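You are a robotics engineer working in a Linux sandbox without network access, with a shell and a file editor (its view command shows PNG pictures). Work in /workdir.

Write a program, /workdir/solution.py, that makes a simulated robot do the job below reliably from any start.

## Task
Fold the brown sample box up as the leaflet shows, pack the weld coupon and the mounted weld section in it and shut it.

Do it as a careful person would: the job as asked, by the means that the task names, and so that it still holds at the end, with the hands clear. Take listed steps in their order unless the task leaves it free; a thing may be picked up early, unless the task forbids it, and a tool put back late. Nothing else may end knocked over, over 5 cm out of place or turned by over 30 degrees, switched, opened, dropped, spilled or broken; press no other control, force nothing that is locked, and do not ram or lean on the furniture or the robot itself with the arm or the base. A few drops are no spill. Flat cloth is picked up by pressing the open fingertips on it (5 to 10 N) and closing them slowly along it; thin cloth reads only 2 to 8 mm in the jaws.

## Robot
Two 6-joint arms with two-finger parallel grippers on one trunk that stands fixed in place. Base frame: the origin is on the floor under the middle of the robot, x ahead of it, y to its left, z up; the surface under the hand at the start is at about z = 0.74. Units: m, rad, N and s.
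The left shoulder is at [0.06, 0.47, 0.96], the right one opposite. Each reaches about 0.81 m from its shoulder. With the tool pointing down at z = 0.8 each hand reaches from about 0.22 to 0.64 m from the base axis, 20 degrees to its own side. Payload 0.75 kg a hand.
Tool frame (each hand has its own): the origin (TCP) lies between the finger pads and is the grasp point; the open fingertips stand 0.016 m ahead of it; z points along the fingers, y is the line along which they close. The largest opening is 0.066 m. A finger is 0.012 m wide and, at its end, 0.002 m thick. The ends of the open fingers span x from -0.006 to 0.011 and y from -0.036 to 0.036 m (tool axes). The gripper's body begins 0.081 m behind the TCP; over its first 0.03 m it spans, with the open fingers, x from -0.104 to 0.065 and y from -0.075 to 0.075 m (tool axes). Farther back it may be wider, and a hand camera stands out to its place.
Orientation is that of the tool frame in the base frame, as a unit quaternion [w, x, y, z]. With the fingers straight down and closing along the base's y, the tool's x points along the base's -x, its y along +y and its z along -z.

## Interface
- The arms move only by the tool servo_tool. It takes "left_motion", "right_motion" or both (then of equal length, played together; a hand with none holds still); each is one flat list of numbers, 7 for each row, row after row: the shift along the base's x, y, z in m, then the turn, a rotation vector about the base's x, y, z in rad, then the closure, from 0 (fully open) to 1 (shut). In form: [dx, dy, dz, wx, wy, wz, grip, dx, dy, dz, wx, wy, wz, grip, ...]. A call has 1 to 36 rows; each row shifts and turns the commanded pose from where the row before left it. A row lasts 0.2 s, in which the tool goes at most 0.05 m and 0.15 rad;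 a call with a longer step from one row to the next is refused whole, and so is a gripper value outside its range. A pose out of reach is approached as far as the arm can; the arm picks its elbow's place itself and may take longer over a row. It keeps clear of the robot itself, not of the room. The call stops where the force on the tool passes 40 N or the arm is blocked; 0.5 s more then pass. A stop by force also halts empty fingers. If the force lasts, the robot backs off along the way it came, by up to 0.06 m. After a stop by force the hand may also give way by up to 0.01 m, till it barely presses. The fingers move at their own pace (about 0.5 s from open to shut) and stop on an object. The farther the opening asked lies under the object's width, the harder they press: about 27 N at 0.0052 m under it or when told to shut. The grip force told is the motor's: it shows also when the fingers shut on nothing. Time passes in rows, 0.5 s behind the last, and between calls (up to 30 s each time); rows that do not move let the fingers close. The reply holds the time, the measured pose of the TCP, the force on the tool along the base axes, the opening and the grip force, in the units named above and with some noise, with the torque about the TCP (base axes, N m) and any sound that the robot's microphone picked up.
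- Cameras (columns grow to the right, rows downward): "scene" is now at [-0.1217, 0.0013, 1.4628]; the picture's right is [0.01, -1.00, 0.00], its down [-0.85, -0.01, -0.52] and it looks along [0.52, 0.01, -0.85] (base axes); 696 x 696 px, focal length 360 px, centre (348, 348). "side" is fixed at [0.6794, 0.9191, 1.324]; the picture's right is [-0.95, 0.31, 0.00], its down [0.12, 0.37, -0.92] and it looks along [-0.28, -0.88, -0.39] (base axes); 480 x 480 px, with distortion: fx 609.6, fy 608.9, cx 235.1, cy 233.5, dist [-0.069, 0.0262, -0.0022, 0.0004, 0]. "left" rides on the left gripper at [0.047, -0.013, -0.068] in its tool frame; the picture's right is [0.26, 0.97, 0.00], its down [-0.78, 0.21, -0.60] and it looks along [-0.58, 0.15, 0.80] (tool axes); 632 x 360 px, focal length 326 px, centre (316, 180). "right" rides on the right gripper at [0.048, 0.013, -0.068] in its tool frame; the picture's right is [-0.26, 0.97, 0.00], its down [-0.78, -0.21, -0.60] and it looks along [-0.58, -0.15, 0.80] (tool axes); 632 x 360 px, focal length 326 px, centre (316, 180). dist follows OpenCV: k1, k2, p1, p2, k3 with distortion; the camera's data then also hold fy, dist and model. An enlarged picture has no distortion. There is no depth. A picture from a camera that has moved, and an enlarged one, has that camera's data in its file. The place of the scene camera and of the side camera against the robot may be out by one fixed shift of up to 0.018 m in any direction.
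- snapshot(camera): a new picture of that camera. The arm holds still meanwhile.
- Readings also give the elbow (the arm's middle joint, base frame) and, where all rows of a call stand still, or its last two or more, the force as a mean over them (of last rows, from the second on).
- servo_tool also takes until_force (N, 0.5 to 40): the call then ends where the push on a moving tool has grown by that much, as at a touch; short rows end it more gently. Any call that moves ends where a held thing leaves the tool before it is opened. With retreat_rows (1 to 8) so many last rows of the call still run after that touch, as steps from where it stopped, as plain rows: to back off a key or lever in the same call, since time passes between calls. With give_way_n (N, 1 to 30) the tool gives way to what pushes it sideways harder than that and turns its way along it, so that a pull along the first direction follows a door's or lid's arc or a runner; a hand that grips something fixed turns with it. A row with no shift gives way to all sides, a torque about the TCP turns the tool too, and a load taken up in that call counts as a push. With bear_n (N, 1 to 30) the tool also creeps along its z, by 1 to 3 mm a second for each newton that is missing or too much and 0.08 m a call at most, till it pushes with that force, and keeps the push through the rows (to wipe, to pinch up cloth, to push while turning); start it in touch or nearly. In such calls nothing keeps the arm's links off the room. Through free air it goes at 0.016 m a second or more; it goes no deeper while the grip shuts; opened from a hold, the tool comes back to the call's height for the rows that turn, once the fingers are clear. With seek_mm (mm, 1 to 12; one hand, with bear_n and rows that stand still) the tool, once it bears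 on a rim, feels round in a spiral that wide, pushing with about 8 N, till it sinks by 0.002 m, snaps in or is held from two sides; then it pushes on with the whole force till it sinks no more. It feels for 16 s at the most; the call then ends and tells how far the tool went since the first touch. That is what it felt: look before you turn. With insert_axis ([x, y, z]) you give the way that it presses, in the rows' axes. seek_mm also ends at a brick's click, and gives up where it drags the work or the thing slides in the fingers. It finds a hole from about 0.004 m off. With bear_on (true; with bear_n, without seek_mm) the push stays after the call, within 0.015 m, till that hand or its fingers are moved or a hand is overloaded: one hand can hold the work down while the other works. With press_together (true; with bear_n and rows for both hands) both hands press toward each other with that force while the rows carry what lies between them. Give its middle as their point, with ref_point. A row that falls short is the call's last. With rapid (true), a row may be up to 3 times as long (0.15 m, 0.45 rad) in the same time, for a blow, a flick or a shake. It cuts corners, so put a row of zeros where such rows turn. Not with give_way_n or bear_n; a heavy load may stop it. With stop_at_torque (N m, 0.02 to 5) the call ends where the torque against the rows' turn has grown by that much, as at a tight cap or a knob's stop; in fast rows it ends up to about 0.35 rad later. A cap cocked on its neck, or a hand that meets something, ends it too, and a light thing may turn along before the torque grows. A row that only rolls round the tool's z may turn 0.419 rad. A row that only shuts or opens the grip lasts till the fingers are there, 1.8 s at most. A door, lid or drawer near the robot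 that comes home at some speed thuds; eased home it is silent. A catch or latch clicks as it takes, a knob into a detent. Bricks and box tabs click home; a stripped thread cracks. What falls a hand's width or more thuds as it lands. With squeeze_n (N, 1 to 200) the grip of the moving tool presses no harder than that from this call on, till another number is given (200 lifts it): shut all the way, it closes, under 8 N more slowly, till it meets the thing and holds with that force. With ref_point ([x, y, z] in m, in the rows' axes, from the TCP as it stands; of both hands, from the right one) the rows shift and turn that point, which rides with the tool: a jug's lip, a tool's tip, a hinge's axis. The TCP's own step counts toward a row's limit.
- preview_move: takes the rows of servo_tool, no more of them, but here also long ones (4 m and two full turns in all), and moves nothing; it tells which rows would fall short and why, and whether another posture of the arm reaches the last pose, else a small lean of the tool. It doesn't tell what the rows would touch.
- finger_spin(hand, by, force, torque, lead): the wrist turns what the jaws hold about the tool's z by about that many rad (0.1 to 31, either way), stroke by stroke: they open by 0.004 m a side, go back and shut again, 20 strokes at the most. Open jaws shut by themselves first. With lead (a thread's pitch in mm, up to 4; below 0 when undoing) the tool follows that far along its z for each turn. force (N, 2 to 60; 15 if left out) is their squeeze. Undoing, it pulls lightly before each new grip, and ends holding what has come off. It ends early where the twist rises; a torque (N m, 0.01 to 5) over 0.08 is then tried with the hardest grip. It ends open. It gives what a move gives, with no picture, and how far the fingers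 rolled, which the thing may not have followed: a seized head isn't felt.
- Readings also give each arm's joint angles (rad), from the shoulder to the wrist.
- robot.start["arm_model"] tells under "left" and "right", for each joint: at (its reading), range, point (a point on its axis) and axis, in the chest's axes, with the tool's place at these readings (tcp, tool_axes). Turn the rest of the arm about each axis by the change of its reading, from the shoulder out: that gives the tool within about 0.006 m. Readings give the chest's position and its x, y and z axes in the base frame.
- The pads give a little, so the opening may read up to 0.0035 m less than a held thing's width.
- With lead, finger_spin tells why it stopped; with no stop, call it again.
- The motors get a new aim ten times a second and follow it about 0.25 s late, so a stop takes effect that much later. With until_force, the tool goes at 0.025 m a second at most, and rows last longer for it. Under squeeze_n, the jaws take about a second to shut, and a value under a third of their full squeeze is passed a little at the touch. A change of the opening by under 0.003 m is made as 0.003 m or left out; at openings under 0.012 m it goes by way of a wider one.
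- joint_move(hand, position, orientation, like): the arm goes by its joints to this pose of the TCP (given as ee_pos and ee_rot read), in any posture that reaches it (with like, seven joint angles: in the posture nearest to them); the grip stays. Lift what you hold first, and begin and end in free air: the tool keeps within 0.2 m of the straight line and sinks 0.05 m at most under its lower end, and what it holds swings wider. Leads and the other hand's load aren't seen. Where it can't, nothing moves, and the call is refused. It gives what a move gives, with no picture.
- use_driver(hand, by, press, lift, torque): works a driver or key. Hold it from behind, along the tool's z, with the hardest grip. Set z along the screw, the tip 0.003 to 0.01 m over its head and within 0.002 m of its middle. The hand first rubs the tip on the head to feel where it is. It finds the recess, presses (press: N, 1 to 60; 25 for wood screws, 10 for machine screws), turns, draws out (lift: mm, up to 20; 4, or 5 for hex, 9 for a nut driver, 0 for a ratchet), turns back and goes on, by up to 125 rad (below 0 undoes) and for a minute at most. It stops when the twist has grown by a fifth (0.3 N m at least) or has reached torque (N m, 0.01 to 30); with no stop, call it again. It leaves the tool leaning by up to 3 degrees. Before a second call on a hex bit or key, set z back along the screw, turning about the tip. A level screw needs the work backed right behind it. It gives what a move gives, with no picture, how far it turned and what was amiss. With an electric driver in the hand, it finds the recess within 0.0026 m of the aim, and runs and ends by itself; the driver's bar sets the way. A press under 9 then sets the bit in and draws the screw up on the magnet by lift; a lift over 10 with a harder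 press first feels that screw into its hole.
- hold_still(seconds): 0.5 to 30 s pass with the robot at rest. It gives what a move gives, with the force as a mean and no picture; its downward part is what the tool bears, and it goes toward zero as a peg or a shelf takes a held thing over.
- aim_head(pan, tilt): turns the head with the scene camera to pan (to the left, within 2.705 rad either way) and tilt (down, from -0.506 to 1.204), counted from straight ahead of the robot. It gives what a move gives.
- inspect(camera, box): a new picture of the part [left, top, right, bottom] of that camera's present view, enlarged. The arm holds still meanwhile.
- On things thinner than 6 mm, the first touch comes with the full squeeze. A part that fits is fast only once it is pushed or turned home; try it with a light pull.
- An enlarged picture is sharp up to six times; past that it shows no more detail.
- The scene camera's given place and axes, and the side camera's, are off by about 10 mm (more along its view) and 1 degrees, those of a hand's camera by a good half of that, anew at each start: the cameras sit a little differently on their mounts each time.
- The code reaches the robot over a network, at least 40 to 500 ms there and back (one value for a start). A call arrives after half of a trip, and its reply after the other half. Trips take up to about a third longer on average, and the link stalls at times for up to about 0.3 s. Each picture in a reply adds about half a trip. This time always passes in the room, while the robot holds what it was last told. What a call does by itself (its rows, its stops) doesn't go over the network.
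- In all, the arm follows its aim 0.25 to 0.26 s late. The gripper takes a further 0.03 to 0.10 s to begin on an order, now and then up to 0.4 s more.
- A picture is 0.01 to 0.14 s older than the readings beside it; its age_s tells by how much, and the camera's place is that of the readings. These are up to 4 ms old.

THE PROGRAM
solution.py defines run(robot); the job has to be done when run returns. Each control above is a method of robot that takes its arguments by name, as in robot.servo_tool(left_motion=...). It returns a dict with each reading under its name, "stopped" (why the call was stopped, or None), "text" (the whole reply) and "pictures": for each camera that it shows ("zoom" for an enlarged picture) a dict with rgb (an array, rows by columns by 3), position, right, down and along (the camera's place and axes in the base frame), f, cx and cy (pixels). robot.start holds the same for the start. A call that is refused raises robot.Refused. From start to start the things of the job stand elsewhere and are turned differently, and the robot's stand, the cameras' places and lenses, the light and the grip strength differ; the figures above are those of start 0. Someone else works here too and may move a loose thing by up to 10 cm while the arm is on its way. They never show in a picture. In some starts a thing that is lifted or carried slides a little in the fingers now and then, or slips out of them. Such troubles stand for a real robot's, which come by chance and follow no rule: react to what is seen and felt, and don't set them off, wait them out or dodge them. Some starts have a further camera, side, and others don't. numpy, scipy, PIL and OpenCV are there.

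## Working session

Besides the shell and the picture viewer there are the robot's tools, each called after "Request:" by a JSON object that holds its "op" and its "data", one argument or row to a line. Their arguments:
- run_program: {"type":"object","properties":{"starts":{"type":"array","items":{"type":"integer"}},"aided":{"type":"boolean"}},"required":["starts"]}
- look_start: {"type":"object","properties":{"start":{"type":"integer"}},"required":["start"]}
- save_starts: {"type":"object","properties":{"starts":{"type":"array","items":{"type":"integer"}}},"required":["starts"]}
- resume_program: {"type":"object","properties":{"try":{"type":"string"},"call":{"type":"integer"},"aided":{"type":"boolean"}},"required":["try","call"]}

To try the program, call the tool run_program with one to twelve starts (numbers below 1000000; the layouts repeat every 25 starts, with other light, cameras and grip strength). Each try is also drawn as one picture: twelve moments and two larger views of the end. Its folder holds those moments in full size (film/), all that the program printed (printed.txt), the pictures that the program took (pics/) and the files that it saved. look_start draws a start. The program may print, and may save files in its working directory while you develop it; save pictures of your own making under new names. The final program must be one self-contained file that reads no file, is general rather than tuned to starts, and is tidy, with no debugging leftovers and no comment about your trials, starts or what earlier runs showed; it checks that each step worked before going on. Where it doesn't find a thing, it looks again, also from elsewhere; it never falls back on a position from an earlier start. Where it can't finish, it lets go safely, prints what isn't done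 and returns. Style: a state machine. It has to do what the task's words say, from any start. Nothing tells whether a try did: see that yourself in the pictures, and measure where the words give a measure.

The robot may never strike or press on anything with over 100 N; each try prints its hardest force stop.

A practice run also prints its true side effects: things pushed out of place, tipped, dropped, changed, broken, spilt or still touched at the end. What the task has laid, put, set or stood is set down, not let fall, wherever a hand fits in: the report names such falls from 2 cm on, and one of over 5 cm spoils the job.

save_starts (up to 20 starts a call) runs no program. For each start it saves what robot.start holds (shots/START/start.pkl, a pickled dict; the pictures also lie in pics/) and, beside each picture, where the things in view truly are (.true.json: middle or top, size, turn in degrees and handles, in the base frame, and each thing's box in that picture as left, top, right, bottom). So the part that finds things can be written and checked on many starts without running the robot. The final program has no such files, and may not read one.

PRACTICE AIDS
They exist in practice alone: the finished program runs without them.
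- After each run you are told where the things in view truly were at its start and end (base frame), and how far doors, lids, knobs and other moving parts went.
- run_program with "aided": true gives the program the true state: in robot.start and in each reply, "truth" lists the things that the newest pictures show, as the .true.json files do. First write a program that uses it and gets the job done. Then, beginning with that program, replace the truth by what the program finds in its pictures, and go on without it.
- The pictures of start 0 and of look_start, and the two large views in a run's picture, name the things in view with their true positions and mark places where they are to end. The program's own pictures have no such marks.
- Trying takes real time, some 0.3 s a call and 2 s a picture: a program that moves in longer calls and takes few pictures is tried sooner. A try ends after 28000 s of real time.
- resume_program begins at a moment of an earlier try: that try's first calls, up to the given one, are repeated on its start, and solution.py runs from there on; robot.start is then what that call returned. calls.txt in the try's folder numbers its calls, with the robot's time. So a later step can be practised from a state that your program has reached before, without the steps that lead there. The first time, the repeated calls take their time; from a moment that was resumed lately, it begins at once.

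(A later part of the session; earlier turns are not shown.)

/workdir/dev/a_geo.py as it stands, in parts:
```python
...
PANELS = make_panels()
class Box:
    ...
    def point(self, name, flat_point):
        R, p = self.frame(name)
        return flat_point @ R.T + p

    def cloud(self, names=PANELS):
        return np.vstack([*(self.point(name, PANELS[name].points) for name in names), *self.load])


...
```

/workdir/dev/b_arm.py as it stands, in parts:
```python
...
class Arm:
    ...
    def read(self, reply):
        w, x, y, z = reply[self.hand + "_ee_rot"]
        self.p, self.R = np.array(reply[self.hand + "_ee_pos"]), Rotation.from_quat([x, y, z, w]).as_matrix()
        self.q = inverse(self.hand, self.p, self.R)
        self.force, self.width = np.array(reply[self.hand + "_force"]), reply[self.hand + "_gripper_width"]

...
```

```bash
cd /workdir/dev; sed -n 290,570p d_ops.py
```

```text
        hands.sweep(hand, waypoint, np.linspace(0, self.top, 8), self.hold, self.top * 0.45)
        hands.let_go(hand, by=out * 0.02)
        hands.let_go(helper, by=holder.path[0] - holder.path[2] + UP * 0.01 if self.on_lid else UP * 0.02)


class FoldEar(Job):
    """Pinches the ear of a standing side and turns it round its crease, into the box."""

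    GRIP = 0.5

    def __init__(self, box, name, top):
        self.name, panel = name, PANELS[name]
        inward, along = -PANELS[panel.parent].out, -panel.out
        self.angles = np.linspace(box.angles[name], top, 9)
        boxes = [box] + [box.folded({panel.parent: 88, name: a}) for a in self.angles]
        middle = panel.at(0.039) + inward * 0.0005
        path = [b.point(name, middle) for b in boxes]
        frames = np.array([b.frame(name)[0] for b in boxes])
        workers = [Stroke(frames @ frame(inward + panel.out * np.tan(rad(skew)), side * UP), 0, [self.GRIP] + [1.0] * len(self.angles),
                          path, (skew / 20) ** 2) for skew in (0, 10, -10, 20, -20) for side in (-1, 1)]
        routes = [(np.array([inward * x + along * y + spot(0, 0)]), (x / 0.12) ** 2 + (y / 0.15) ** 2)
                  for x in (0, 0.045) for y in (-0.02, 0.02, 0.06)]
        super().__init__(Choices(workers, boxes, (name, panel.parent)), pressing(routes, boxes[-1:]))

    def perform(self, hands, hand, worker, holder):
        hands.press(other(hand), holder.path[0], 14)
        hands.move({hand: [dict(to=worker.path[0], step=0.03)]})
        hands.settle(hand, within=0.002, tries=1)
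        hands.move({hand: [dict(grip=1.0, rows=3)]})
        way = [dict(to=to, R=R) for to, R in zip(worker.path[1:], worker.turns[1:])]
        hands.move({hand: way})
        hands.wait(4)
        back = [w for w, angle in zip(way, self.angles) if angle > 0.5 * self.angles[-1]]
        hands.move({hand: back[::-1] + [dict(grip=self.GRIP, rows=2)]})
        hands.let_go(*HANDS)


class RollFront(Job):
    """Pushes the front wall upright, rolls the inner wall over the ears and pinches it home."""

    GRIP = 0.28

    def __init__(self, box):
        self.box, panel = box, PANELS["inner wall"]
        stages = [(90, roll) for roll in (0, 45, 90, 135, 180)]
        workers = []
        for along in (-0.02, 0, 0.02):
            start = box.point("inner wall", panel.at(panel.length, along)) - [0, 0.022, 0.02]
            path = [start] + [self.place(*stage, along) for stage in stages]
            for lean in (0,):
                for skew in (0, 14, -14, 28, -28):
                    z = turn(1, rad(skew)) @ turn(0, rad(lean)) @ -UP
                    workers += [Stroke(frame(z, np.array([0.0, side, 0.0])), side, self.GRIP, path,
                                       (skew / 25) ** 2 + (along / 0.04) ** 2 + lean / 30, along=along) for side in (-1, 1)]
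        routes = [(np.array([spot(x, y)]), (x / 80) ** 2 + ((y - 50) / 80) ** 2) for x in (-30, 0, 30) for y in (50, 100)]
        boxes = [box] + [self.shape(*stage) for stage in stages]
        super().__init__(Choices(workers, boxes, ("front wall", "wall top", "inner wall", "right front ear", "left front ear")),
                         pressing(routes, [self.shape(90, 90)]))

    def shape(self, front, roll):
        top = np.interp(roll, (0, 24, 106, 160, 180), (0, 12, 94, 94, 90))
        return self.box.folded({"front wall": front, "wall top": top, "inner wall": roll - top})

    def place(self, front, roll, along):
        radius = np.interp(roll, (0, 30, 90, 106, 135), (0.024, 0.016, 0.014, 0.014, 0.033))
        return self.shape(front, roll).point("inner wall", PANELS["inner wall"].at(radius, along, -CARD / 2))

    def perform(self, hands, hand, worker, holder):
        arm, helper = hands.arms[hand], other(hand)
        hands.press(helper, holder.path[0], 22)
        hands.move({hand: [dict(to=worker.path[0], step=0.025)]})
        hands.settle(hand, within=0.002, tries=1)

        def waypoint(front, roll):
            tip, grip = self.place(front, roll, worker.along), self.GRIP
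            if roll > 106:
                grip = max(grip, 1 - (tip[1] + 0.0829 + np.interp(roll, (106, 130), (0.012, 0))) / OPENING)
            push = self.shape(front, roll).frame("inner wall")[0][:, 2] * np.interp(roll, (0, 30, 106, 135), (3, 12, 14, 8))
            if roll > 106:
                push = push * UP
            return dict(to=tip + worker.R @ (arm.point - fingertip(worker.side, grip)), grip=grip, push=push, rows=2)

        for part in ([(70, 0), (80, 0), (90, 0)], [(90, 15), (90, 30), (90, 45)], [(90, 60), (90, 75), (90, 90)], [(90, 106)]):
            way = [waypoint(*stage) for stage in part]
            hands.move({hand: way, helper: [dict(push=-22 * UP - 0.4 * w["push"] * [0, 1, 0], rows=2) for w in way]})
            arm.correct(0.6, VERTICAL)
        hands.move({helper: [dict(push=-16 * UP, rows=2)]})
        hands.move({hand: [waypoint(90, roll) for roll in (115, 125, 135)]})
        arm.point, low = TIP, spot(worker.along * PANELS["inner wall"].axis[0] / MM, -78, 6)
        hands.move({hand: [dict(to=low + [0, 0.007, 0.008], grip=0.55, push=-14 * UP, rows=4),
                           dict(to=low + [0, 0.007, 0], push=-22 * UP, rows=3)]})
        hands.move({hand: [dict(push=np.zeros(3), heading=UP, rows=2), dict(to=low, grip=1.0, rows=5)]})
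        for _ in range(3):
            for lean in (13, -5):
                hands.move({hand: [dict(R=turn(0, rad(lean)) @ frame(worker.R[:, 2] * [1, 0, 1], worker.R[:, 1] * [0, 1, 0]), rows=4)]})
            if arm.width < 0.0105:
                break
        hands.move({hand: [dict(grip=0.7, rows=6), dict(grip=0.1, rows=3)]})
        hands.let_go(*HANDS)


class Crimp(Job):
    """Pushes a panel that already stands farther over, so that it springs back less."""

    def __init__(self, box, name, top, hold=8):
        self.name, self.hold, panel = name, hold, PANELS[name]
        self.panel, self.radius = panel, panel.length - 0.013
        self.down = box.rocked(box.angles["lid"]) if panel.parent == "lid" else box
        self.angles = np.linspace(box.angles[name], top, 5)
        boxes = [self.down.folded({name: a}) for a in (self.angles[0], *self.angles)]
        workers = []
        for along in (-0.03, 0, 0.03):
            arc = [self.place(a, along) for a in self.angles]
            workers += [Stroke(R, 0, 1.0, [arc[0] + panel.out * 0.022, *arc], (along / 0.06) ** 2 + 3 * (0.6 + R[:, 2] @ panel.out) ** 2,
                               along=along) for R in PRESSING if R[:, 2] @ panel.out < -0.2]
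        routes = [(np.array([b.point(panel.parent, at) for b in (box, self.down)]), ((a - 0.015) / 0.07) ** 2 + (k / 0.07) ** 2)
                  for a in (0.015, -0.03) for k in (-0.035, 0, 0.035)
                  for at in [PANELS[panel.parent].corners.mean(0) + UP * CARD / 2 + panel.out * a + panel.axis * k]]
        touched = (name, *(n for n, p in PANELS.items() if p.parent == name))
        super().__init__(Choices(workers, boxes, touched), pressing(routes, [box, boxes[-1]]))

    def place(self, angle, along):
        return self.down.folded({self.name: angle}).point(self.name, self.panel.at(self.radius, along, -0.004))

    def perform(self, hands, hand, worker, holder):
        helper, out = other(hand), self.panel.out
        hands.move({helper: [dict(to=holder.path[0] + UP * 0.012)]})
        hands.press(helper, holder.path[1], 26)
        hands.move({hand: [dict(to=worker.path[0], step=0.03)]})
        hands.settle(hand, within=0.002, tries=1)

        def waypoint(angle, load):
            force = load * CREASE * self.panel.width / self.radius * min(1, (angle - self.angles[0]) / 40)
            return dict(to=self.place(angle, worker.along), push=force * (UP * np.cos(rad(angle)) - out * np.sin(rad(angle))), rows=2)

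        hands.sweep(hand, waypoint, self.angles, self.hold, self.angles[-1] * 0.55)
        hands.let_go(hand, by=out * 0.02)
        hands.let_go(helper, by=holder.path[0] - holder.path[1] + UP * 0.015)


class CreaseBack(Job):
    """Pins the back wall to the table and tips the tray up by one side, which folds the back wall's crease."""

    GRIP, TOP = 0.4, 55

    def __init__(self, box):
        angles = np.r_[0, np.linspace(0, self.TOP, 6), 0.4 * self.TOP]
        boxes = [box] + [box.tipped(a) for a in angles[1:]]
        self.turns = turn(0, -rad(angles))
        workers = []
        for name, y, first, swing in product(("left side", "right side"), (-0.04, -0.02), (40, 30, 20), (self.TOP, 40)):
            side, R = PANELS[name], box.frame(name)[0]
            path = [b.point(name, side.at(0.026) + [0, y, 0]) for b in boxes]
            leans = turn(0, rad(first - angles * swing / self.TOP))
            workers += [Stroke(leans @ frame(-R @ side.out, k * R[:, 2]), 0, [self.GRIP] + [1.0] * 6 + [self.GRIP], path,
                               (y + 0.04) * 8 + (self.TOP - swing) / 30) for k in (-1, 1)]
        routes = [(np.array([spot(x, 116)]), (x / 40) ** 2) for x in (-15, 0, 15)]
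        super().__init__(Choices(workers, boxes, ("left side", "right side")), pressing(routes, [boxes[-2]]), ((slice(0, -2), [0]),))

    def perform(self, hands, hand, worker, holder):
        hands.press(other(hand), holder.path[0], 26)
        hands.move({hand: [dict(to=worker.path[0], step=0.03)]})
        hands.settle(hand, within=0.002, tries=1)
        hands.move({hand: [dict(grip=1.0, rows=3)]})
        way = [dict(to=to, R=R, step=0.015, push=2.5 * T[:, 2]) for to, R, T in zip(worker.path, worker.turns, self.turns)]
        hands.move({hand: way[2:-1]}, holding=True)
        hands.wait(8)
        hands.move({hand: [*way[-3:3:-1], dict(way[-1], push=np.zeros(3))]}, holding=True)
        hands.let_go(other(hand), by=UP * 0.035)
        hands.move({hand: [dict(way[1], push=np.zeros(3)), dict(grip=self.GRIP, rows=2)],
                    other(hand): [dict(to=holder.path[0] + [0, -0.01, 0.08], rows=5)]})
        hands.let_go(hand)


class Shut(Job):
    """One open hand strokes the lid over and ends astride its crease; the other holds the front wall, then tucks the flap in."""

    STAGES = ((43, 40, 0.11), (43, 42, 0.046), (59, 43, 0.046), (74, 44, 0.046), (87, 46, 0.046), (90, 54, 0.046), (90, 70, 0.046))
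    ASTRIDE = (71, 81, 88)

    def __init__(self, box):
        now, lid, flap = (box.angles["back wall"], box.angles["lid"]), PANELS["lid"], PANELS["flap"]
        stages = [stage for stage in self.STAGES if sum(stage[:2]) > sum(now) + 8]
        boxes = [box, box] + [box.folded({"back wall": back, "lid": angle}) for back, angle, _ in stages]
        boxes += [box.folded({"back wall": 90, "lid": angle, "flap": box.angles["flap"] if angle < 75 else 92}) for angle in self.ASTRIDE]
        workers = []
        for R, along in product(any_roll(tool_directions((22, 30, 38)), 15), (-0.025, 0, 0.025)):
            side = np.sign(R[2, 1]) or 1
            behind = -side * OPENING * R[:, 1]
            if behind[1] > 0.046 and 0.028 < -behind[2] < 0.043 and R[1, 2] < -0.25:
                radii = [stage[2] for stage in stages] + [(behind[1] - 0.001) / np.sin(rad(angle)) for angle in self.ASTRIDE]
                edge = box.point("lid", lid.at(lid.length, along)) - UP * 0.03
                path = [edge + [0, 0.04, 0], edge + [0, 0.005, 0]]
                path += [b.point("lid", lid.at(r, along, -0.003)) for b, r in zip(boxes[2:], radii)]
                workers.append(Stroke(R, side, 0.0, path, (along / 0.05) ** 2 + (behind[0] / 0.03) ** 2))
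        ajar, half, shut = boxes[-3:]
        self.folds = np.linspace(box.angles["flap"], 108, 5)
        tuckers = []
        for x in (-0.03, 0, 0.03):
            arc = [ajar.folded({"flap": angle}).point("flap", flap.at(0.026, x, -0.003)) for angle in self.folds]
            path = [spot(x / MM, -58, 46), spot(x / MM, -135, 66), arc[0] + [0, -0.012, 0.022], *arc, spot(x / MM, arc[-1][1] / MM, 56),
                    spot(x / MM, -95, 62), half.point("lid", lid.at(0.14, x, -0.025)), shut.point("lid", lid.at(0.138, x, -0.002))]
            tuckers += [Stroke(R, 0, 1.0, path, (x / 0.06) ** 2 + 4 * (0.8 - R[1, 2]))
                        for R in any_roll(tool_directions((50, 56), 15)) if R[1, 2] > 0.7]
        super().__init__(Choices(workers, boxes, ("lid", "flap", "back wall"), True),
                         Choices(tuckers, [boxes[-5], boxes[-4], *[ajar] * 6, half, half, half, shut],
                                 ("front wall", "wall top", "inner wall", "flap", "lid")), ((slice(-6, -2), slice(0, -2)),))

    def perform(self, hands, hand, worker, holder):
        helper, forward = other(hand), np.array([0.0, -1.0, 0.0])
        hands.press(helper, holder.path[0], 20)
        hands.move({hand: [dict(to=worker.path[0], step=0.03)]})
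        hands.settle(hand, within=0.003, tries=1)
        for to in worker.path[1:-4]:
            hands.move({hand: [dict(to=to, step=0.015)]})
        hands.let_go(helper, by=0.008 * forward + UP * 0.016)
        hands.move({helper: [dict(to=holder.path[1], step=0.02)]})
        hands.move({hand: [dict(to=to, step=0.005, push=-3.5 * UP) for to in worker.path[-4:-2]]})
        hands.move({helper: [dict(to=holder.path[2] + 0.03 * forward, step=0.02), dict(to=holder.path[2], step=0.015)]})
        hands.settle(*HANDS, within=0.0015, tries=1)
        for to, load in zip(holder.path[3:8], (0, 1, 3, 5, 6)):
            hands.move({helper: [dict(to=to, rows=3, push=-load * forward)], hand: [dict(push=0.7 * load * forward - 3.5 * UP, rows=3)]})
        hands.move({helper: [dict(to=holder.path[8], rows=5)], hand: [dict(to=worker.path[-2], push=4 * forward - 8 * UP, rows=5)]})
        hands.move({helper: [dict(to=holder.path[9], push=np.zeros(3), rows=3)], hand: [dict(push=-8 * UP, rows=3)]})
        hands.move({helper: [dict(to=holder.path[10] + 0.03 * forward, step=0.02), dict(to=holder.path[10], step=0.02)]})
        hands.move({helper: [dict(to=holder.path[11], step=0.008), dict(push=-15 * UP, rows=3)]})
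        hands.wait(8)
        hands.let_go(hand, by=UP * 0.03 - 0.01 * forward)
        hands.let_go(helper)
        hands.wait(3)


class Transfer:
    """Picks an item up and sets it down at one of these places, each with a cost. All places are in the box's frame."""

    def __init__(self, box, item, source, targets, base):
        self.name, self.item, self.base = item.name, item, base
        self.grip = 0.2 if item.round else 0.36
        self.targets = [place for place, _ in targets]
        grasps = [(turn(2, rad(yaw)) @ turn(1, rad(tilt)) @ frame(-UP, np.array([0.0, 1.0, 0.0])), (tilt / 30) ** 2)
                  for yaw in range(0, 360, 30 if item.round else 180) for tilt in (0, 15, -15, 30, -30, 42, -42)]
        self.picks = Choices((Stroke(source.R @ R, 0, 0.0, [source.p + UP * (item.base + 0.006 + overhang(R, 0, 0))], cost)
                              for R, cost in grasps), [box], ())
        self.puts = Choices((Stroke(place.R @ R, 0, self.grip, [place.p + UP * (base + 0.006 + overhang(R, 0, 0))], cost)
                             for R, _ in grasps for place, cost in targets), [box], ("floor",))

    def plan(self, room, place, limit=WORST):
        best = Plan()
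        for hand in HANDS:
            total = self.picks.costs(hand, [place], room)[0][:, None] + self.puts.costs(hand, [place], room)[0].reshape(-1, len(self.targets))
            while total.min() < limit:
                i, k = np.unravel_index(total.argmin(), total.shape)
                j = i * len(self.targets) + k
                if not self.picks.checked[i]:
                    total[i] += self.picks.check_box(i)
                elif not self.puts.checked[j]:
                    total[i, k] += self.puts.check_box(j)
                else:
                    limit = total[i, k]
                    best = Plan(limit, hand, self.picks.strokes[i])
                    best.worker.put, best.worker.target = self.puts.strokes[j], self.targets[k]
        return best

    def perform(self, hands, hand, worker, holder):
        arm = hands.arms[hand]
        hands.move({hand: [dict(to=worker.path[0] + UP * 0.03), dict(to=worker.path[0] + UP * 0.004, step=0.012)]})
        hands.settle(hand, within=0.002, tries=2)
        hands.move({hand: [dict(to=worker.path[0], step=0.004)]})
        hands.move({hand: [dict(grip=1.0, rows=5)]})
        hands.move({hand: [dict(to=worker.path[0] + UP * HOVER, step=0.02)]}, holding=True)
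        hands.travel({hand: (inverse(hand, arm.work.world(worker.put.tcps[0] + UP * HOVER), arm.work.R @ worker.put.R), 1.0)})
        hands.settle(hand, within=0.002, tries=1)
        hands.touch({hand: worker.put.path[0]})
        hands.move({hand: [dict(grip=self.grip, rows=3)]})
        hands.let_go(hand)
```

```bash
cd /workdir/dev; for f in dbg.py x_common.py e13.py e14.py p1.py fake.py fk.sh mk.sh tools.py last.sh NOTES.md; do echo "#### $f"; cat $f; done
```

```text
#### dbg.py


import builtins, pickle, time
_LOG=open('out.txt','w')
def print(*a): builtins.print(*a,file=_LOG,flush=True)
np.set_printoptions(precision=3,suppress=True,linewidth=200)
TN={'lid flap':'flap','right lid wing':'right wing','left lid wing':'left wing'}
SHORT={'right side':'Rs','left side':'Ls','right front ear':'Rfe','left front ear':'Lfe','right back ear':'Rbe','left back ear':'Lbe','front wall':'fw','wall top':'wt','inner wall':'iw','back wall':'bw','lid':'lid','right wing':'Rw','left wing':'Lw','flap':'fl'}
class Spy:
    """wraps robot: logs calls, keeps the latest truth"""
    def __init__(s,robot):
        s.r=robot; s.start=robot.start; s.Refused=robot.Refused; s.T={}; s.n=0; s.shown={}; s.tag=''; s.quiet=False; s.ref=None; s._sc=None; s.note('start',{},robot.start)
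    def note(s,name,k,r):
        for t in r.get('truth',[]): s.T[t['name']]=t
        d={a:b for a,b in r.items() if a!='pictures'}; d['call']=name; d['tag']=s.tag
        d['pics']={c:{a:b for a,b in p.items() if a!='rgb'} for c,p in r.get('pictures',{}).items()}
        with open('log.pkl','ab') as f: pickle.dump(d,f)
        s.last=r
    def __getattr__(s,name):
        def call(**k):
            r=getattr(s.r,name)(**k); s.n+=1; s.note(name,k,r); return r
        return call
    def angles(s): return {TN.get(n[17:],n[17:]):t['now'] for n,t in s.T.items() if 'now' in t}
    def box(s):
        b=s.T['brown sample box']; return Place(*b['centre'][:2],rad(b['yaw'])),Box(s.angles())
    def items(s):
        return {n:Item(n,Place(*t['centre'][:2],rad(t['yaw'])),t['size'],'section' in n,t['centre'][2]-t['size'][2]/2) for n,t in s.T.items() if n in ('weld coupon','mounted weld section')}
    def things(s):
        out={}
        for n in ('weld coupon','mounted weld section','sample box leaflet'):
            if n in s.T:
                t=s.T[n]; P=Place(*t['centre'][:2],rad(t['yaw'])); h=np.array(t['size'])/2
                out[n]=Solid([P.world(np.array([a*h[0],b*h[1],t['centre'][2]+c*h[2]])) for a in(-1,1) for b in(-1,1) for c in(-1,1)],1)
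        return out
    def news(s,key='look'):
        b=s.T.get('brown sample box')
        if not b: return ''
        d={SHORT[k]:v for k,v in s.angles().items()}; d['box']=(*np.round(np.array(b['centre'][:2])*1000).astype(int).tolist(),b['yaw'],b['tilt'])
        old=s.shown.setdefault(key,{}); out={k:v for k,v in d.items() if (v!=old.get(k) if k=='box' else abs(v-old.get(k,0))>0.9)}
        old.update(out); return ' '.join(f'{k}={v}' for k,v in out.items()).replace(', ',',')
def _ints(v): return '['+' '.join(str(int(round(x))) for x in v)+']'
_update=Body.update
def _logged(self,reply,hands=()):
    _update(self,reply,hands); s=self.robot
    if not isinstance(s,Spy): return
    extra=[l for l in reply['text'].split('\n') if not l.startswith(('left_','right_','left joints','right joints','chest','head','time_s','stops so far'))]
    import inspect
    fr=[f.function for f in inspect.stack(0)[2:5] if f.function not in ('move','run','<module>')]
    print(s.n,'/'.join(fr[:1]),' | '.join(f"{h[0]}{_ints((A.tip-UP*TABLE)*1000)} e{_ints(A.error*1000)} F{_ints(A.force@A.work.R)}"+(f' w{A.width*1000:.0f}' if 0.002<A.width<0.064 else '') for h in hands for A in [self.arms[h]]),s.news('step'),' '.join(extra)[:160])
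Body.update=_logged
def proj(c,P):
    d=np.asarray(P,float)-c['position']; z=d@c['along']
    return np.stack([c['cx']+c['f']*(d@c['right'])/z,c['cy']+c.get('fy',c['f'])*(d@c['down'])/z],-1)
def zoom_at(robot,cam,P,size):
    c=robot.start['pictures'][cam] if cam=='side' or not hasattr(robot,'_sc') or not isinstance(robot._sc,dict) else robot._sc
    u=proj(c,P); h=size/2*c['f']/((np.asarray(P)-c['position'])@c['along']); H,W=c['rgb'].shape[:2]; h=min(h,H/2-1)
    u=np.clip(u,[h,h],[W-h,H-h])
    return robot.inspect(camera=cam,box=[int(x) for x in (u[0]-h,u[1]-h,u[0]+h,u[1]+h)])
def desc(hand,k,place):
    z=k.R[:,2]; return f"{hand[0]} dir{deg(np.arctan2(z[1],z[0])):.0f} tilt{deg(np.arccos(-z[2])):.0f} q{_ints(deg(inverse(hand,place.world(k.tcps[0]),place.R@k.R)))}"
def pl(P): return f"({P.p[0]*1000:.0f},{P.p[1]*1000:.0f},{deg(P.yaw)%360:.0f})"
import os
if os.environ.get('FAKE'): Hands.meet_edge=lambda s,*a: None
def leaflet(a,b):
    a,b=np.array([*a,TABLE]),np.array([*b,TABLE]); n=unit(np.cross(UP,b-a))
    return Solid([p+n*d+UP*h for p in (a,b) for d,h in ((0,0),(0.08,0.265),(0.193,0),(0.1,0.265))],1)
def room10(things=()): return Room([(-1,0,0.255),(0,1,-0.59)],[leaflet((0.645,0.235),(0.68,-0.19)),*things])
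#### x_common.py

LONG={v:k for k,v in SHORT.items()}
def look(b):
    b.robot.snapshot(camera='scene'); print('  look',b.robot.n,b.robot.news())
    b.items=b.robot.items(); b.place,b.box=b.robot.box()
    inside={n for n,i in b.items.items() if abs(b.place.local(i.place.p)).max()<0.08}
    b.box.load=[b.place.local(b.items[n].solid.points) for n in inside]
    b.loose={n:i for n,i in b.items.items() if n not in inside}; b.room=room10([i.solid for i in b.loose.values()])
def pack(b,n):
    i=b.loose[n]
    if i.round: T=[(Place(x*MM,y*MM,rad(a)),abs(x)/200) for x in (-42,42) for y in (-20,20) for a in range(0,360,30)]
    else: T=[(Place(x*MM,y*MM,rad(a+f)),c) for x in (-30,30) for a,y,c in ((0,24,0),(90,26,0)) for f in (0,180)]
    job=Transfer(b.box,i,b.place.of(i.place),T,TABLE+CARD)
    plan=job.plan(room10([o.solid for m,o in b.loose.items() if m!=n]),b.place)
    if plan.cost<8: execute(b,job,plan)
    else: print('NO PACK',n)
def execute(b,job,plan,*a):
    print('  do',b.robot.n,type(job).__name__,getattr(job,'name',''),f'{plan.cost:.1f}',*[desc(h,k,b.place)+' |' for h,k in plan.strokes.items()])
    b.work_at(b.place,b.box)
    try:
        b.hover(plan.strokes)
        job.perform(b,plan.hand,plan.worker,plan.holder,*a)
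    except Trouble as e:
        print('TROUBLE',b.robot.n,e); b.let_go(*plan.strokes)
    b.leave(*plan.strokes); look(b)
def drag(b,goal):
    A=b.box.angles; walls=[n for n in ('left side','right side') if 70<A[n]<110]+['front wall']*(A['inner wall']>80)
    job=Carry(b.box,walls) if walls else Drag(b.box)
    for share in (1,0.5,0.25):
        G=b.place.toward(goal,share); plan=job.plan(b.room,b.place,b.place.toward(G,0.5),G)
        if plan.cost<6: return execute(b,job,plan,G)
    print('NO DRAG'); raise Trouble("no drag")
GRID=[Place(x,y,rad(a)) for x in np.arange(0.30,0.55,0.02) for y in np.arange(-0.2,0.21,0.04) for a in range(105,256,10)]
def attempt(b,make,*a,good=2.2):
    for k in range(4):
        t=time.process_time(); job=make(b.box,*a); plan=job.plan(b.room,b.place)
        if plan.cost>good:
            c,P=job.best_place(b.room,[(P,0.5+2*b.place.apart(P)) for P in GRID])
            print(f'  here {plan.cost:.1f} best {c:.1f}',P and pl(P),f'{time.process_time()-t:.0f}s')
            if P and c<plan.cost-0.3*k and k<3: drag(b,P); continue
        if plan.cost<8: execute(b,job,plan)
        else: print('NO WAY',make.__name__,a)
        return
def begin(robot,**known):
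    b=Hands(Spy(robot))
    for k,v in known.items(): b.robot.T.setdefault('brown sample box '+{v:k for k,v in TN.items()}.get(LONG[k],LONG[k]),{'now':v})
    b.home(); look(b); return b
#### e13.py
def run(robot):
    b=begin(robot,Rs=82,Ls=88,Lfe=89,Rfe=89,Lbe=-21,fw=43); A=lambda n:b.box.angles[n]
    if A('lid')<12: attempt(b,RaiseLid)
    if A('lid')<12: return
    for n in ('right side','left side'):
        if A(n)<70: attempt(b,FoldOver,n,146)
        if A(n)<70: return
    for n in ('right front ear','left front ear'):
        if A(n)<70: attempt(b,FoldEar,n,160)
        if A(n)<70: return
    if A('front wall')<30: attempt(b,FoldOver,'front wall',88,3)
    if A('front wall')<30: return
    attempt(b,RollFront)
    if A('inner wall')<80 or A('wall top')<80: return
    for n in ('right back ear','left back ear'):
        if A(n)<70: attempt(b,FoldEar,n,160)
        if A(n)<70: return
#### e14.py

def run(robot):
    b=begin(robot,Rs=89,Ls=89,Lfe=89,Rfe=89,fw=89.5,wt=80,iw=98.6,Rbe=82,Lbe=86,Rw=98,Lw=99,fl=70,lid=19); A=lambda n:b.box.angles[n]
    b.robot._sc=b.robot.last['pictures']['scene']
    for k in range(3):
        if A('back wall')<14: attempt(b,CreaseBack,good=4)
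    if A('back wall')<14 and not os.environ.get('FAKE'): return
    for n in ('weld coupon','mounted weld section')*2:
        if n in b.loose: pack(b,n)
    attempt(b,Shut,good=4)
    b.wait(30); look(b)
    zoom_at(b.robot,'scene',b.place.p+UP*0.78,0.36)
#### p1.py

def run(robot):
    b=Hands(Spy(robot)); r=b.robot; b.home()
    r._sc=r.snapshot(camera='scene')['pictures']['scene']; place,box=r.box()
    zoom_at(r,'scene',np.array([0.48,0,0.74]),1.1); zoom_at(r,'scene',place.world(spot(0,70)),0.62)
    for h in HANDS: r.snapshot(camera=h)
    b.room=Room([(-1,0,0.2)],[leaflet((0.62,0.5),(0.62,-0.5))]); b.work_at(place,box)
    rng=np.random.default_rng(int(abs(place.yaw)*1000))
    for k in range(8):
        h=HANDS[k%2]; g=float(k//2%2); side=0 if g else 1
        T=[spot(rng.uniform(-110,110),rng.uniform(-130,130) if h=='left' else rng.uniform(0,250)) for _ in range(6)]
        C=Choices([Stroke(R,side if g or R[2,1]<0 else -1,g,[t+UP*overhang(R,0,1)]) for R in any_roll(tool_directions((0,25,42),30)) for t in T],[box],tuple(PANELS))
        c=C.costs(h,[place],b.room)[0]; ok=np.flatnonzero(c<1.0)
        if not len(ok): continue
        K=C.strokes[rng.choice(ok)]; print('pose',r.n,desc(h,K,place),K.side)
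        b.hover({h:K}); r.tag='hover'; r.snapshot(camera=h); r.tag=''
        b.touch({h:K.path[0]}); r.tag='down'; r.snapshot(camera=h); zoom_at(r,'scene',place.world(K.path[0]),0.3); r.tag=''
        b.let_go(h); b.leave(h)
#### fake.py
"""kinematic stand-in that only catches Python errors: fake.py [start]"""
import sys,os,json,glob,pickle,runpy,numpy as np
from scipy.spatial.transform import Rotation as Rot
os.environ['FAKE']='1'
st=int(sys.argv[1]) if len(sys.argv)>1 else 10
class Fake:
    class Refused(Exception): pass
    def __init__(s):
        s.start=pickle.load(open(f'/workdir/shots/{st}/start.pkl','rb'))
        d=json.load(open(f'/workdir/shots/{st}/pics/000_scene.true.json')); s.start['truth']=d if isinstance(d,list) else d['things']
        if len(sys.argv)>4:
            for t in s.start['truth']:
                if t['name']=='brown sample box': t['centre'][:2]=map(float,sys.argv[2:4]); t['yaw']=float(sys.argv[4])
                for a in sys.argv[5:]:
                    if t['name'].endswith(a.split('=')[0].replace('_',' ')): t['now']=float(a.split('=')[1])
        s.s=dict(s.start); s.s['text']=''; s.s['stopped']=None
        s.P={h:np.array(s.s[h+'_ee_pos']) for h in('left','right')}; s.R={h:Rot.from_quat(np.roll(s.s[h+'_ee_rot'],-1)) for h in s.P}
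    def servo_tool(s,**k):
        for h in s.P:
            if h+'_motion' not in k: continue
            M=np.array(k[h+'_motion']).reshape(-1,7); assert len(M)<=36 and np.isfinite(M).all()
            assert np.linalg.norm(M[:,:3],axis=1).max()<=.05 and np.linalg.norm(M[:,3:6],axis=1).max()<=.15 and 0<=M[:,6].min() and M[:,6].max()<=1
            for r in M: s.P[h]=s.P[h]+r[:3]; s.R[h]=Rot.from_rotvec(r[3:6])*s.R[h]
            p=s.P[h].copy(); w=0.033*(1-M[-1,6]); low=min(s.R[h].apply([0,y,0.016])[2] for y in(w,-w)); p[2]=max(p[2],0.742-low)
            s.s[h+'_ee_pos']=p.tolist(); s.s[h+'_ee_rot']=np.roll(s.R[h].as_quat(),1).tolist(); s.s[h+'_gripper_width']=2*w
        return dict(s.s)
    def inspect(s,**k): return {**s.s,'pictures':{'zoom':s.start['pictures']['scene']}}
    def __getattr__(s,n): return lambda **k: dict(s.s)
os.makedirs('/tmp/fake',exist_ok=True); os.chdir('/tmp/fake')
for f in glob.glob('*'): os.remove(f)
runpy.run_path('/workdir/solution.py')['run'](Fake())
#### fk.sh
#!/bin/bash
# fk.sh x y yaw name=angle ... : dry run
cd /workdir/dev; OMP_NUM_THREADS=1 OPENBLAS_NUM_THREADS=1 python3 fake.py 10 "$@" 2>&1 | tail -8; grep -v '^[0-9]' /tmp/fake/out.txt | grep -v look | head -${N:-8} | cut -c1-170
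#### mk.sh
#!/bin/bash
cd /workdir/dev; cat a_geo.py b_arm.py c_plan.py d_ops.py dbg.py "$@" > ../solution.py; python3 -m py_compile ../solution.py
#### tools.py
from kin import *
import glob
def load(f):
    c={k:(np.array(v) if isinstance(v,list) else v) for k,v in json.load(open(f[:-4]+'.json')).items()}
    c['rgb']=cv2.imread(f)[:,:,::-1].copy(); return c
def proj(c,P):
    d=np.asarray(P,float)-c['position']; z=d@c['along']
    return np.stack([c['cx']+c['f']*(d@c['right'])/z,c['cy']+c.get('fy',c['f'])*(d@c['down'])/z],-1)
def readlog(run):
    out=[]
    with open(f'{run}/log.pkl','rb') as f:
        while True:
            try: out.append(pickle.load(f))
            except EOFError: return out
#### last.sh
#!/bin/bash
# last.sh            -> notes only; last.sh A B [run] -> calls A..B
cd /workdir; R=${3:-$(ls -d runs/* | tail -1)}
if [ -z "$1" ]; then echo $R $(date +%T); grep -v '^[0-9]' $R/out.txt | cut -c1-200 | tr -s ' '; grep -v '^ *[~^]' $R/printed.txt | tail -4 | cut -c1-200
else awk -v a=$1 -v b=$2 '/^[0-9]/{n=$1} n>=a&&n<=b' $R/out.txt | cut -c1-220 | tr -s ' '; fi
#### NOTES.md
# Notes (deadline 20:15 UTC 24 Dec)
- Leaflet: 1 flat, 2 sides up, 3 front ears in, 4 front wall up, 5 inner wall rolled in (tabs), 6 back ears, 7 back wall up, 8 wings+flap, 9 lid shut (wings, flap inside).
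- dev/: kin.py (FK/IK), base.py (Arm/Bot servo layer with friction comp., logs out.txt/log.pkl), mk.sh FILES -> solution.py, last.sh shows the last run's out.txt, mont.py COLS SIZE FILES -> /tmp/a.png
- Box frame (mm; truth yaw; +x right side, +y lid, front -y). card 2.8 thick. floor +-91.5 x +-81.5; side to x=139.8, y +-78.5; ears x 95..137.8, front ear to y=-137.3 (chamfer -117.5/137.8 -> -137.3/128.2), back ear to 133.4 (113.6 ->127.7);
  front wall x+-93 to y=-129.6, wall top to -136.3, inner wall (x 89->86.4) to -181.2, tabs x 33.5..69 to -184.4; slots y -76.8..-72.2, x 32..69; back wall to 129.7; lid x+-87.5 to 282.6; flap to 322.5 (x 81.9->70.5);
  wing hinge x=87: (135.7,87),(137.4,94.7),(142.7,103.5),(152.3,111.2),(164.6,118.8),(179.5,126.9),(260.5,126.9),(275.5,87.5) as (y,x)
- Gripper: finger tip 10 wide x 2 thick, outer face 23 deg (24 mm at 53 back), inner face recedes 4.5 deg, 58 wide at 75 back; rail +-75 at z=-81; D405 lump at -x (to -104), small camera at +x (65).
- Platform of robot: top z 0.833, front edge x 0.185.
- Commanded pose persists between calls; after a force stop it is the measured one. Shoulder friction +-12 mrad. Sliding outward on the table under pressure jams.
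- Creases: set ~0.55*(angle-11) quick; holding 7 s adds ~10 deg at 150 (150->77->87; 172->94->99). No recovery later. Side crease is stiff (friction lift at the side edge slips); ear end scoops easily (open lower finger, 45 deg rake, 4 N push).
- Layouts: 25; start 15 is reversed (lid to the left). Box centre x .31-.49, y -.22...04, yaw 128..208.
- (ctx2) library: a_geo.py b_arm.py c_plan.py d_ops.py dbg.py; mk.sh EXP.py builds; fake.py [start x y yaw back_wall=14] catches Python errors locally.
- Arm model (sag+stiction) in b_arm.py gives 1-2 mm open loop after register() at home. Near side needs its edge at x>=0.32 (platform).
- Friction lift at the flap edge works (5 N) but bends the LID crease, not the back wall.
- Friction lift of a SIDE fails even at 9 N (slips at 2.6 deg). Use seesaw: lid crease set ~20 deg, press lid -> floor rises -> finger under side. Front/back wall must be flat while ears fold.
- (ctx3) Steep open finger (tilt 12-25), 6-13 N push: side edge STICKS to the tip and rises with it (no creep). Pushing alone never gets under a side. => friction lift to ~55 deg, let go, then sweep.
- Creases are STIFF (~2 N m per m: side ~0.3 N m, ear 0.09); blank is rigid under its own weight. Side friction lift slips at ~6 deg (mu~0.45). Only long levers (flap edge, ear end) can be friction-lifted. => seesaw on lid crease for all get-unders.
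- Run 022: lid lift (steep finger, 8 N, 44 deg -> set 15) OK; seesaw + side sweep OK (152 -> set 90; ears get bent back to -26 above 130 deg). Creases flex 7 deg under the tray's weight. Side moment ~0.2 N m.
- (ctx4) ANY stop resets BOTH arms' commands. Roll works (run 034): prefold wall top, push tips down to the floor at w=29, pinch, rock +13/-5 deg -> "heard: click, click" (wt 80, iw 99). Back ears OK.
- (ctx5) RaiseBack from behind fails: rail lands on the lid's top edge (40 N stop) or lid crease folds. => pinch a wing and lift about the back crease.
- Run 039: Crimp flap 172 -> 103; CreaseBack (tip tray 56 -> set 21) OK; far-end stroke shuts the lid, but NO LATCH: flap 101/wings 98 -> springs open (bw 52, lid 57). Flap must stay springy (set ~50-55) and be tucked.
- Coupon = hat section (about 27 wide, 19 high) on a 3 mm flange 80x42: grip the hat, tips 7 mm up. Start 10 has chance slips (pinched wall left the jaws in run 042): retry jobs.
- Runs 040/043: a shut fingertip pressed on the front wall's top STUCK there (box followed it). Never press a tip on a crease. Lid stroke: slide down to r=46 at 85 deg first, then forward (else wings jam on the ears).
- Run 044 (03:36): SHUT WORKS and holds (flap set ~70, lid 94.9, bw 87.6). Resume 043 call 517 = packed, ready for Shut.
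```

```bash
cd /workdir/dev; python3 - <<'E'
s=open('a_geo.py').read()
s=s.replace("return np.vstack([*(self.point(name, PANELS[name].points) for name in names), *self.load])","return np.vstack([np.zeros((0, 3)), *(self.point(name, PANELS[name].points) for name in names), *self.load])")
open('a_geo.py','w').write(s)
E
./mk.sh p1.py; ./fk.sh; cat /workdir/shots/0/pics/000_scene.true.json | head -c 3000; echo; cat /workdir/shots/0/pics/000_left.json; ls /workdir/runs/045_start1/pics
```

```text
pose 7 l dir90 tilt25 q[-41 57 58 -24 51 -88] 1
pose 21 r dir-150 tilt25 q[29 39 93 1 23 -64] 1
pose 35 l dir120 tilt25 q[-45 47 80 -13 29 -123] 0
pose 49 r dir-90 tilt25 q[31 53 68 28 49 -75] 0
pose 63 l dir180 tilt25 q[-60 49 73 29 49 -17] -1
pose 77 r dir-150 tilt25 q[44 34 105 -19 18 148] -1
pose 90 l dir150 tilt25 q[-55 61 51 15 46 -121] 0
pose 104 r dir120 tilt42 q[53 55 70 -39 77 137] 0
{"time_s": 0.0, "things": [{"name": "brown sample box", "centre": [0.432, -0.221, 0.741], "size": [0.183, 0.163, 0.003], "yaw": 137.0, "tilt": 0, "foot_top_z": [0.74, 0.743], "box": [399, 274, 495, 353]}, {"name": "weld coupon", "centre": [0.432, 0.088, 0.749], "size": [0.08, 0.042, 0.019], "yaw": -180.0, "tilt": 0, "foot_top_z": [0.74, 0.759], "box": [315, 290, 333, 321]}, {"name": "brown sample box inside", "top": [0.43, -0.223, 0.743], "size": [0.156, 0.126], "yaw": 137.0}, {"name": "mounted weld section", "centre": [0.384, 0.005, 0.749], "size": [0.04, 0.04, 0.019], "yaw": 178.0, "tilt": 0, "foot_top_z": [0.74, 0.759], "box": [349, 313, 365, 331]}, {"name": "sample box leaflet", "centre": [0.556, -0.446, 0.873], "size": [0.42, 0.193, 0.265], "yaw": -137.0, "tilt": 0, "foot_top_z": [0.74, 1.005], "box": [444, 135, 696, 346]}, {"name": "brown sample box back wall", "centre": [0.359, -0.299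, 0.741], "moves": "turns", "axis": [-0.73, 0.68, 0.0], "pivot": [0.376, -0.281, 0.741], "now": -0.0, "shut_open": [90.0, 0.0], "box": [452, 308, 513, 366]}, {"name": "brown sample box left back ear", "centre": [0.444, -0.377, 0.741], "handles": [[0.423, -0.386, 0.741]], "moves": "turns", "axis": [-0.73, 0.68, 0.0], "pivot": [0.463, -0.358, 0.741], "now": 0.0, "shut_open": [90.0, 0.0], "box": [495, 298, 522, 320]}, {"name": "brown sample box left side", "centre": [0.516, -0.301, 0.741], "moves": "turns", "axis": [-0.68, -0.73, 0.0], "pivot": [0.498, -0.284, 0.741], "now": 0.0, "shut_open": [90.0, 0.0], "box": [444, 265, 505, 307]}, {"name": "brown sample box lid", "centre": [0.29, -0.372, 0.741], "moves": "turns", "axis": [-0.73, 0.68, 0.0], "pivot": [0.343, -0.316, 0.741], "now": 0.0, "shut_open": [90.0, 0.0], "box": [471, 320, 570, 389]}, {"name": "brown sample box left lid wing", "centre": [0.365, -0.446, 0.741], "handles": [[0.368, -0.464, 0.741]], "moves": "turns", "axis": [-0.68, -0.73, 0.0], "pivot": [0.354, -0.431, 0.741], "now": 0.0, "shut_open": [90.0, 0.0], "box": [514, 320, 569, 356]}, {"name": "brown sample box right front ear", "centre": [0.421, -0.064, 0.741], "handles": [[0.44, -0.05, 0.741]], "moves": "turns", "axis": [0.73, -0.68, 0.0], "pivot": [0.4, -0.085, 0.741], "now": -0.0, "shut_open": [90.0, 0.0], "box": [372, 301, 399, 324]}, {"name": "brown sample box right back ear", "centre": [0.275, -0.219, 0.741], "handles": [[0.264, -0.237, 0.741]], "moves": "turns", "axis": [-0.73, 0.68, 0.0], "pivot": [0.293, -0.199, 0.741], "now": 0.0, "shut_open": [90.0, 0.0], "box": [439, 353, 470, 377]}, {"name": "brown sample box right side", "centre": [0.347, -0.142, 0.741], "moves": "turns", "axis": [0.68, 0.73, 0.0], "pivot": [0.365, -0.159, 0.741], "now": 0.0,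 "shut_open": [90.0, 0.0], "box": [387, 313, 451, 365]}, {"name": "brown sample box right lid wing", "centre": [0.211, -0.302, 0.741], "handles": [[0.194, -0.301, 0.741]], "moves": "turns", "axis": [0.68, 0.73, 0.0], "pivot": [0.227, -0.312, 0.741], "now": 0.0, "shut_open": [90.0, 0.0], "box": [
{"position": [0.2384, 0.0217, 1.1199], "right": [-0.2507, 0.9679, 0.0165], "down": [0.7819, 0.1924, 0.593], "along": [0.5708, 0.1616, -0.805], "f": 326.1, "cx": 316.0, "cy": 180.0, "age_s": 0.035}000_left.json
000_left.png
000_right.json
000_right.png
000_scene.json
000_scene.png
000_side.json
000_side.png
002_scene.json
002_scene.png
003_zoom.json
003_zoom.png
004_zoom.json
004_zoom.png
005_left.json
005_left.png
006_right.json
006_right.png
```

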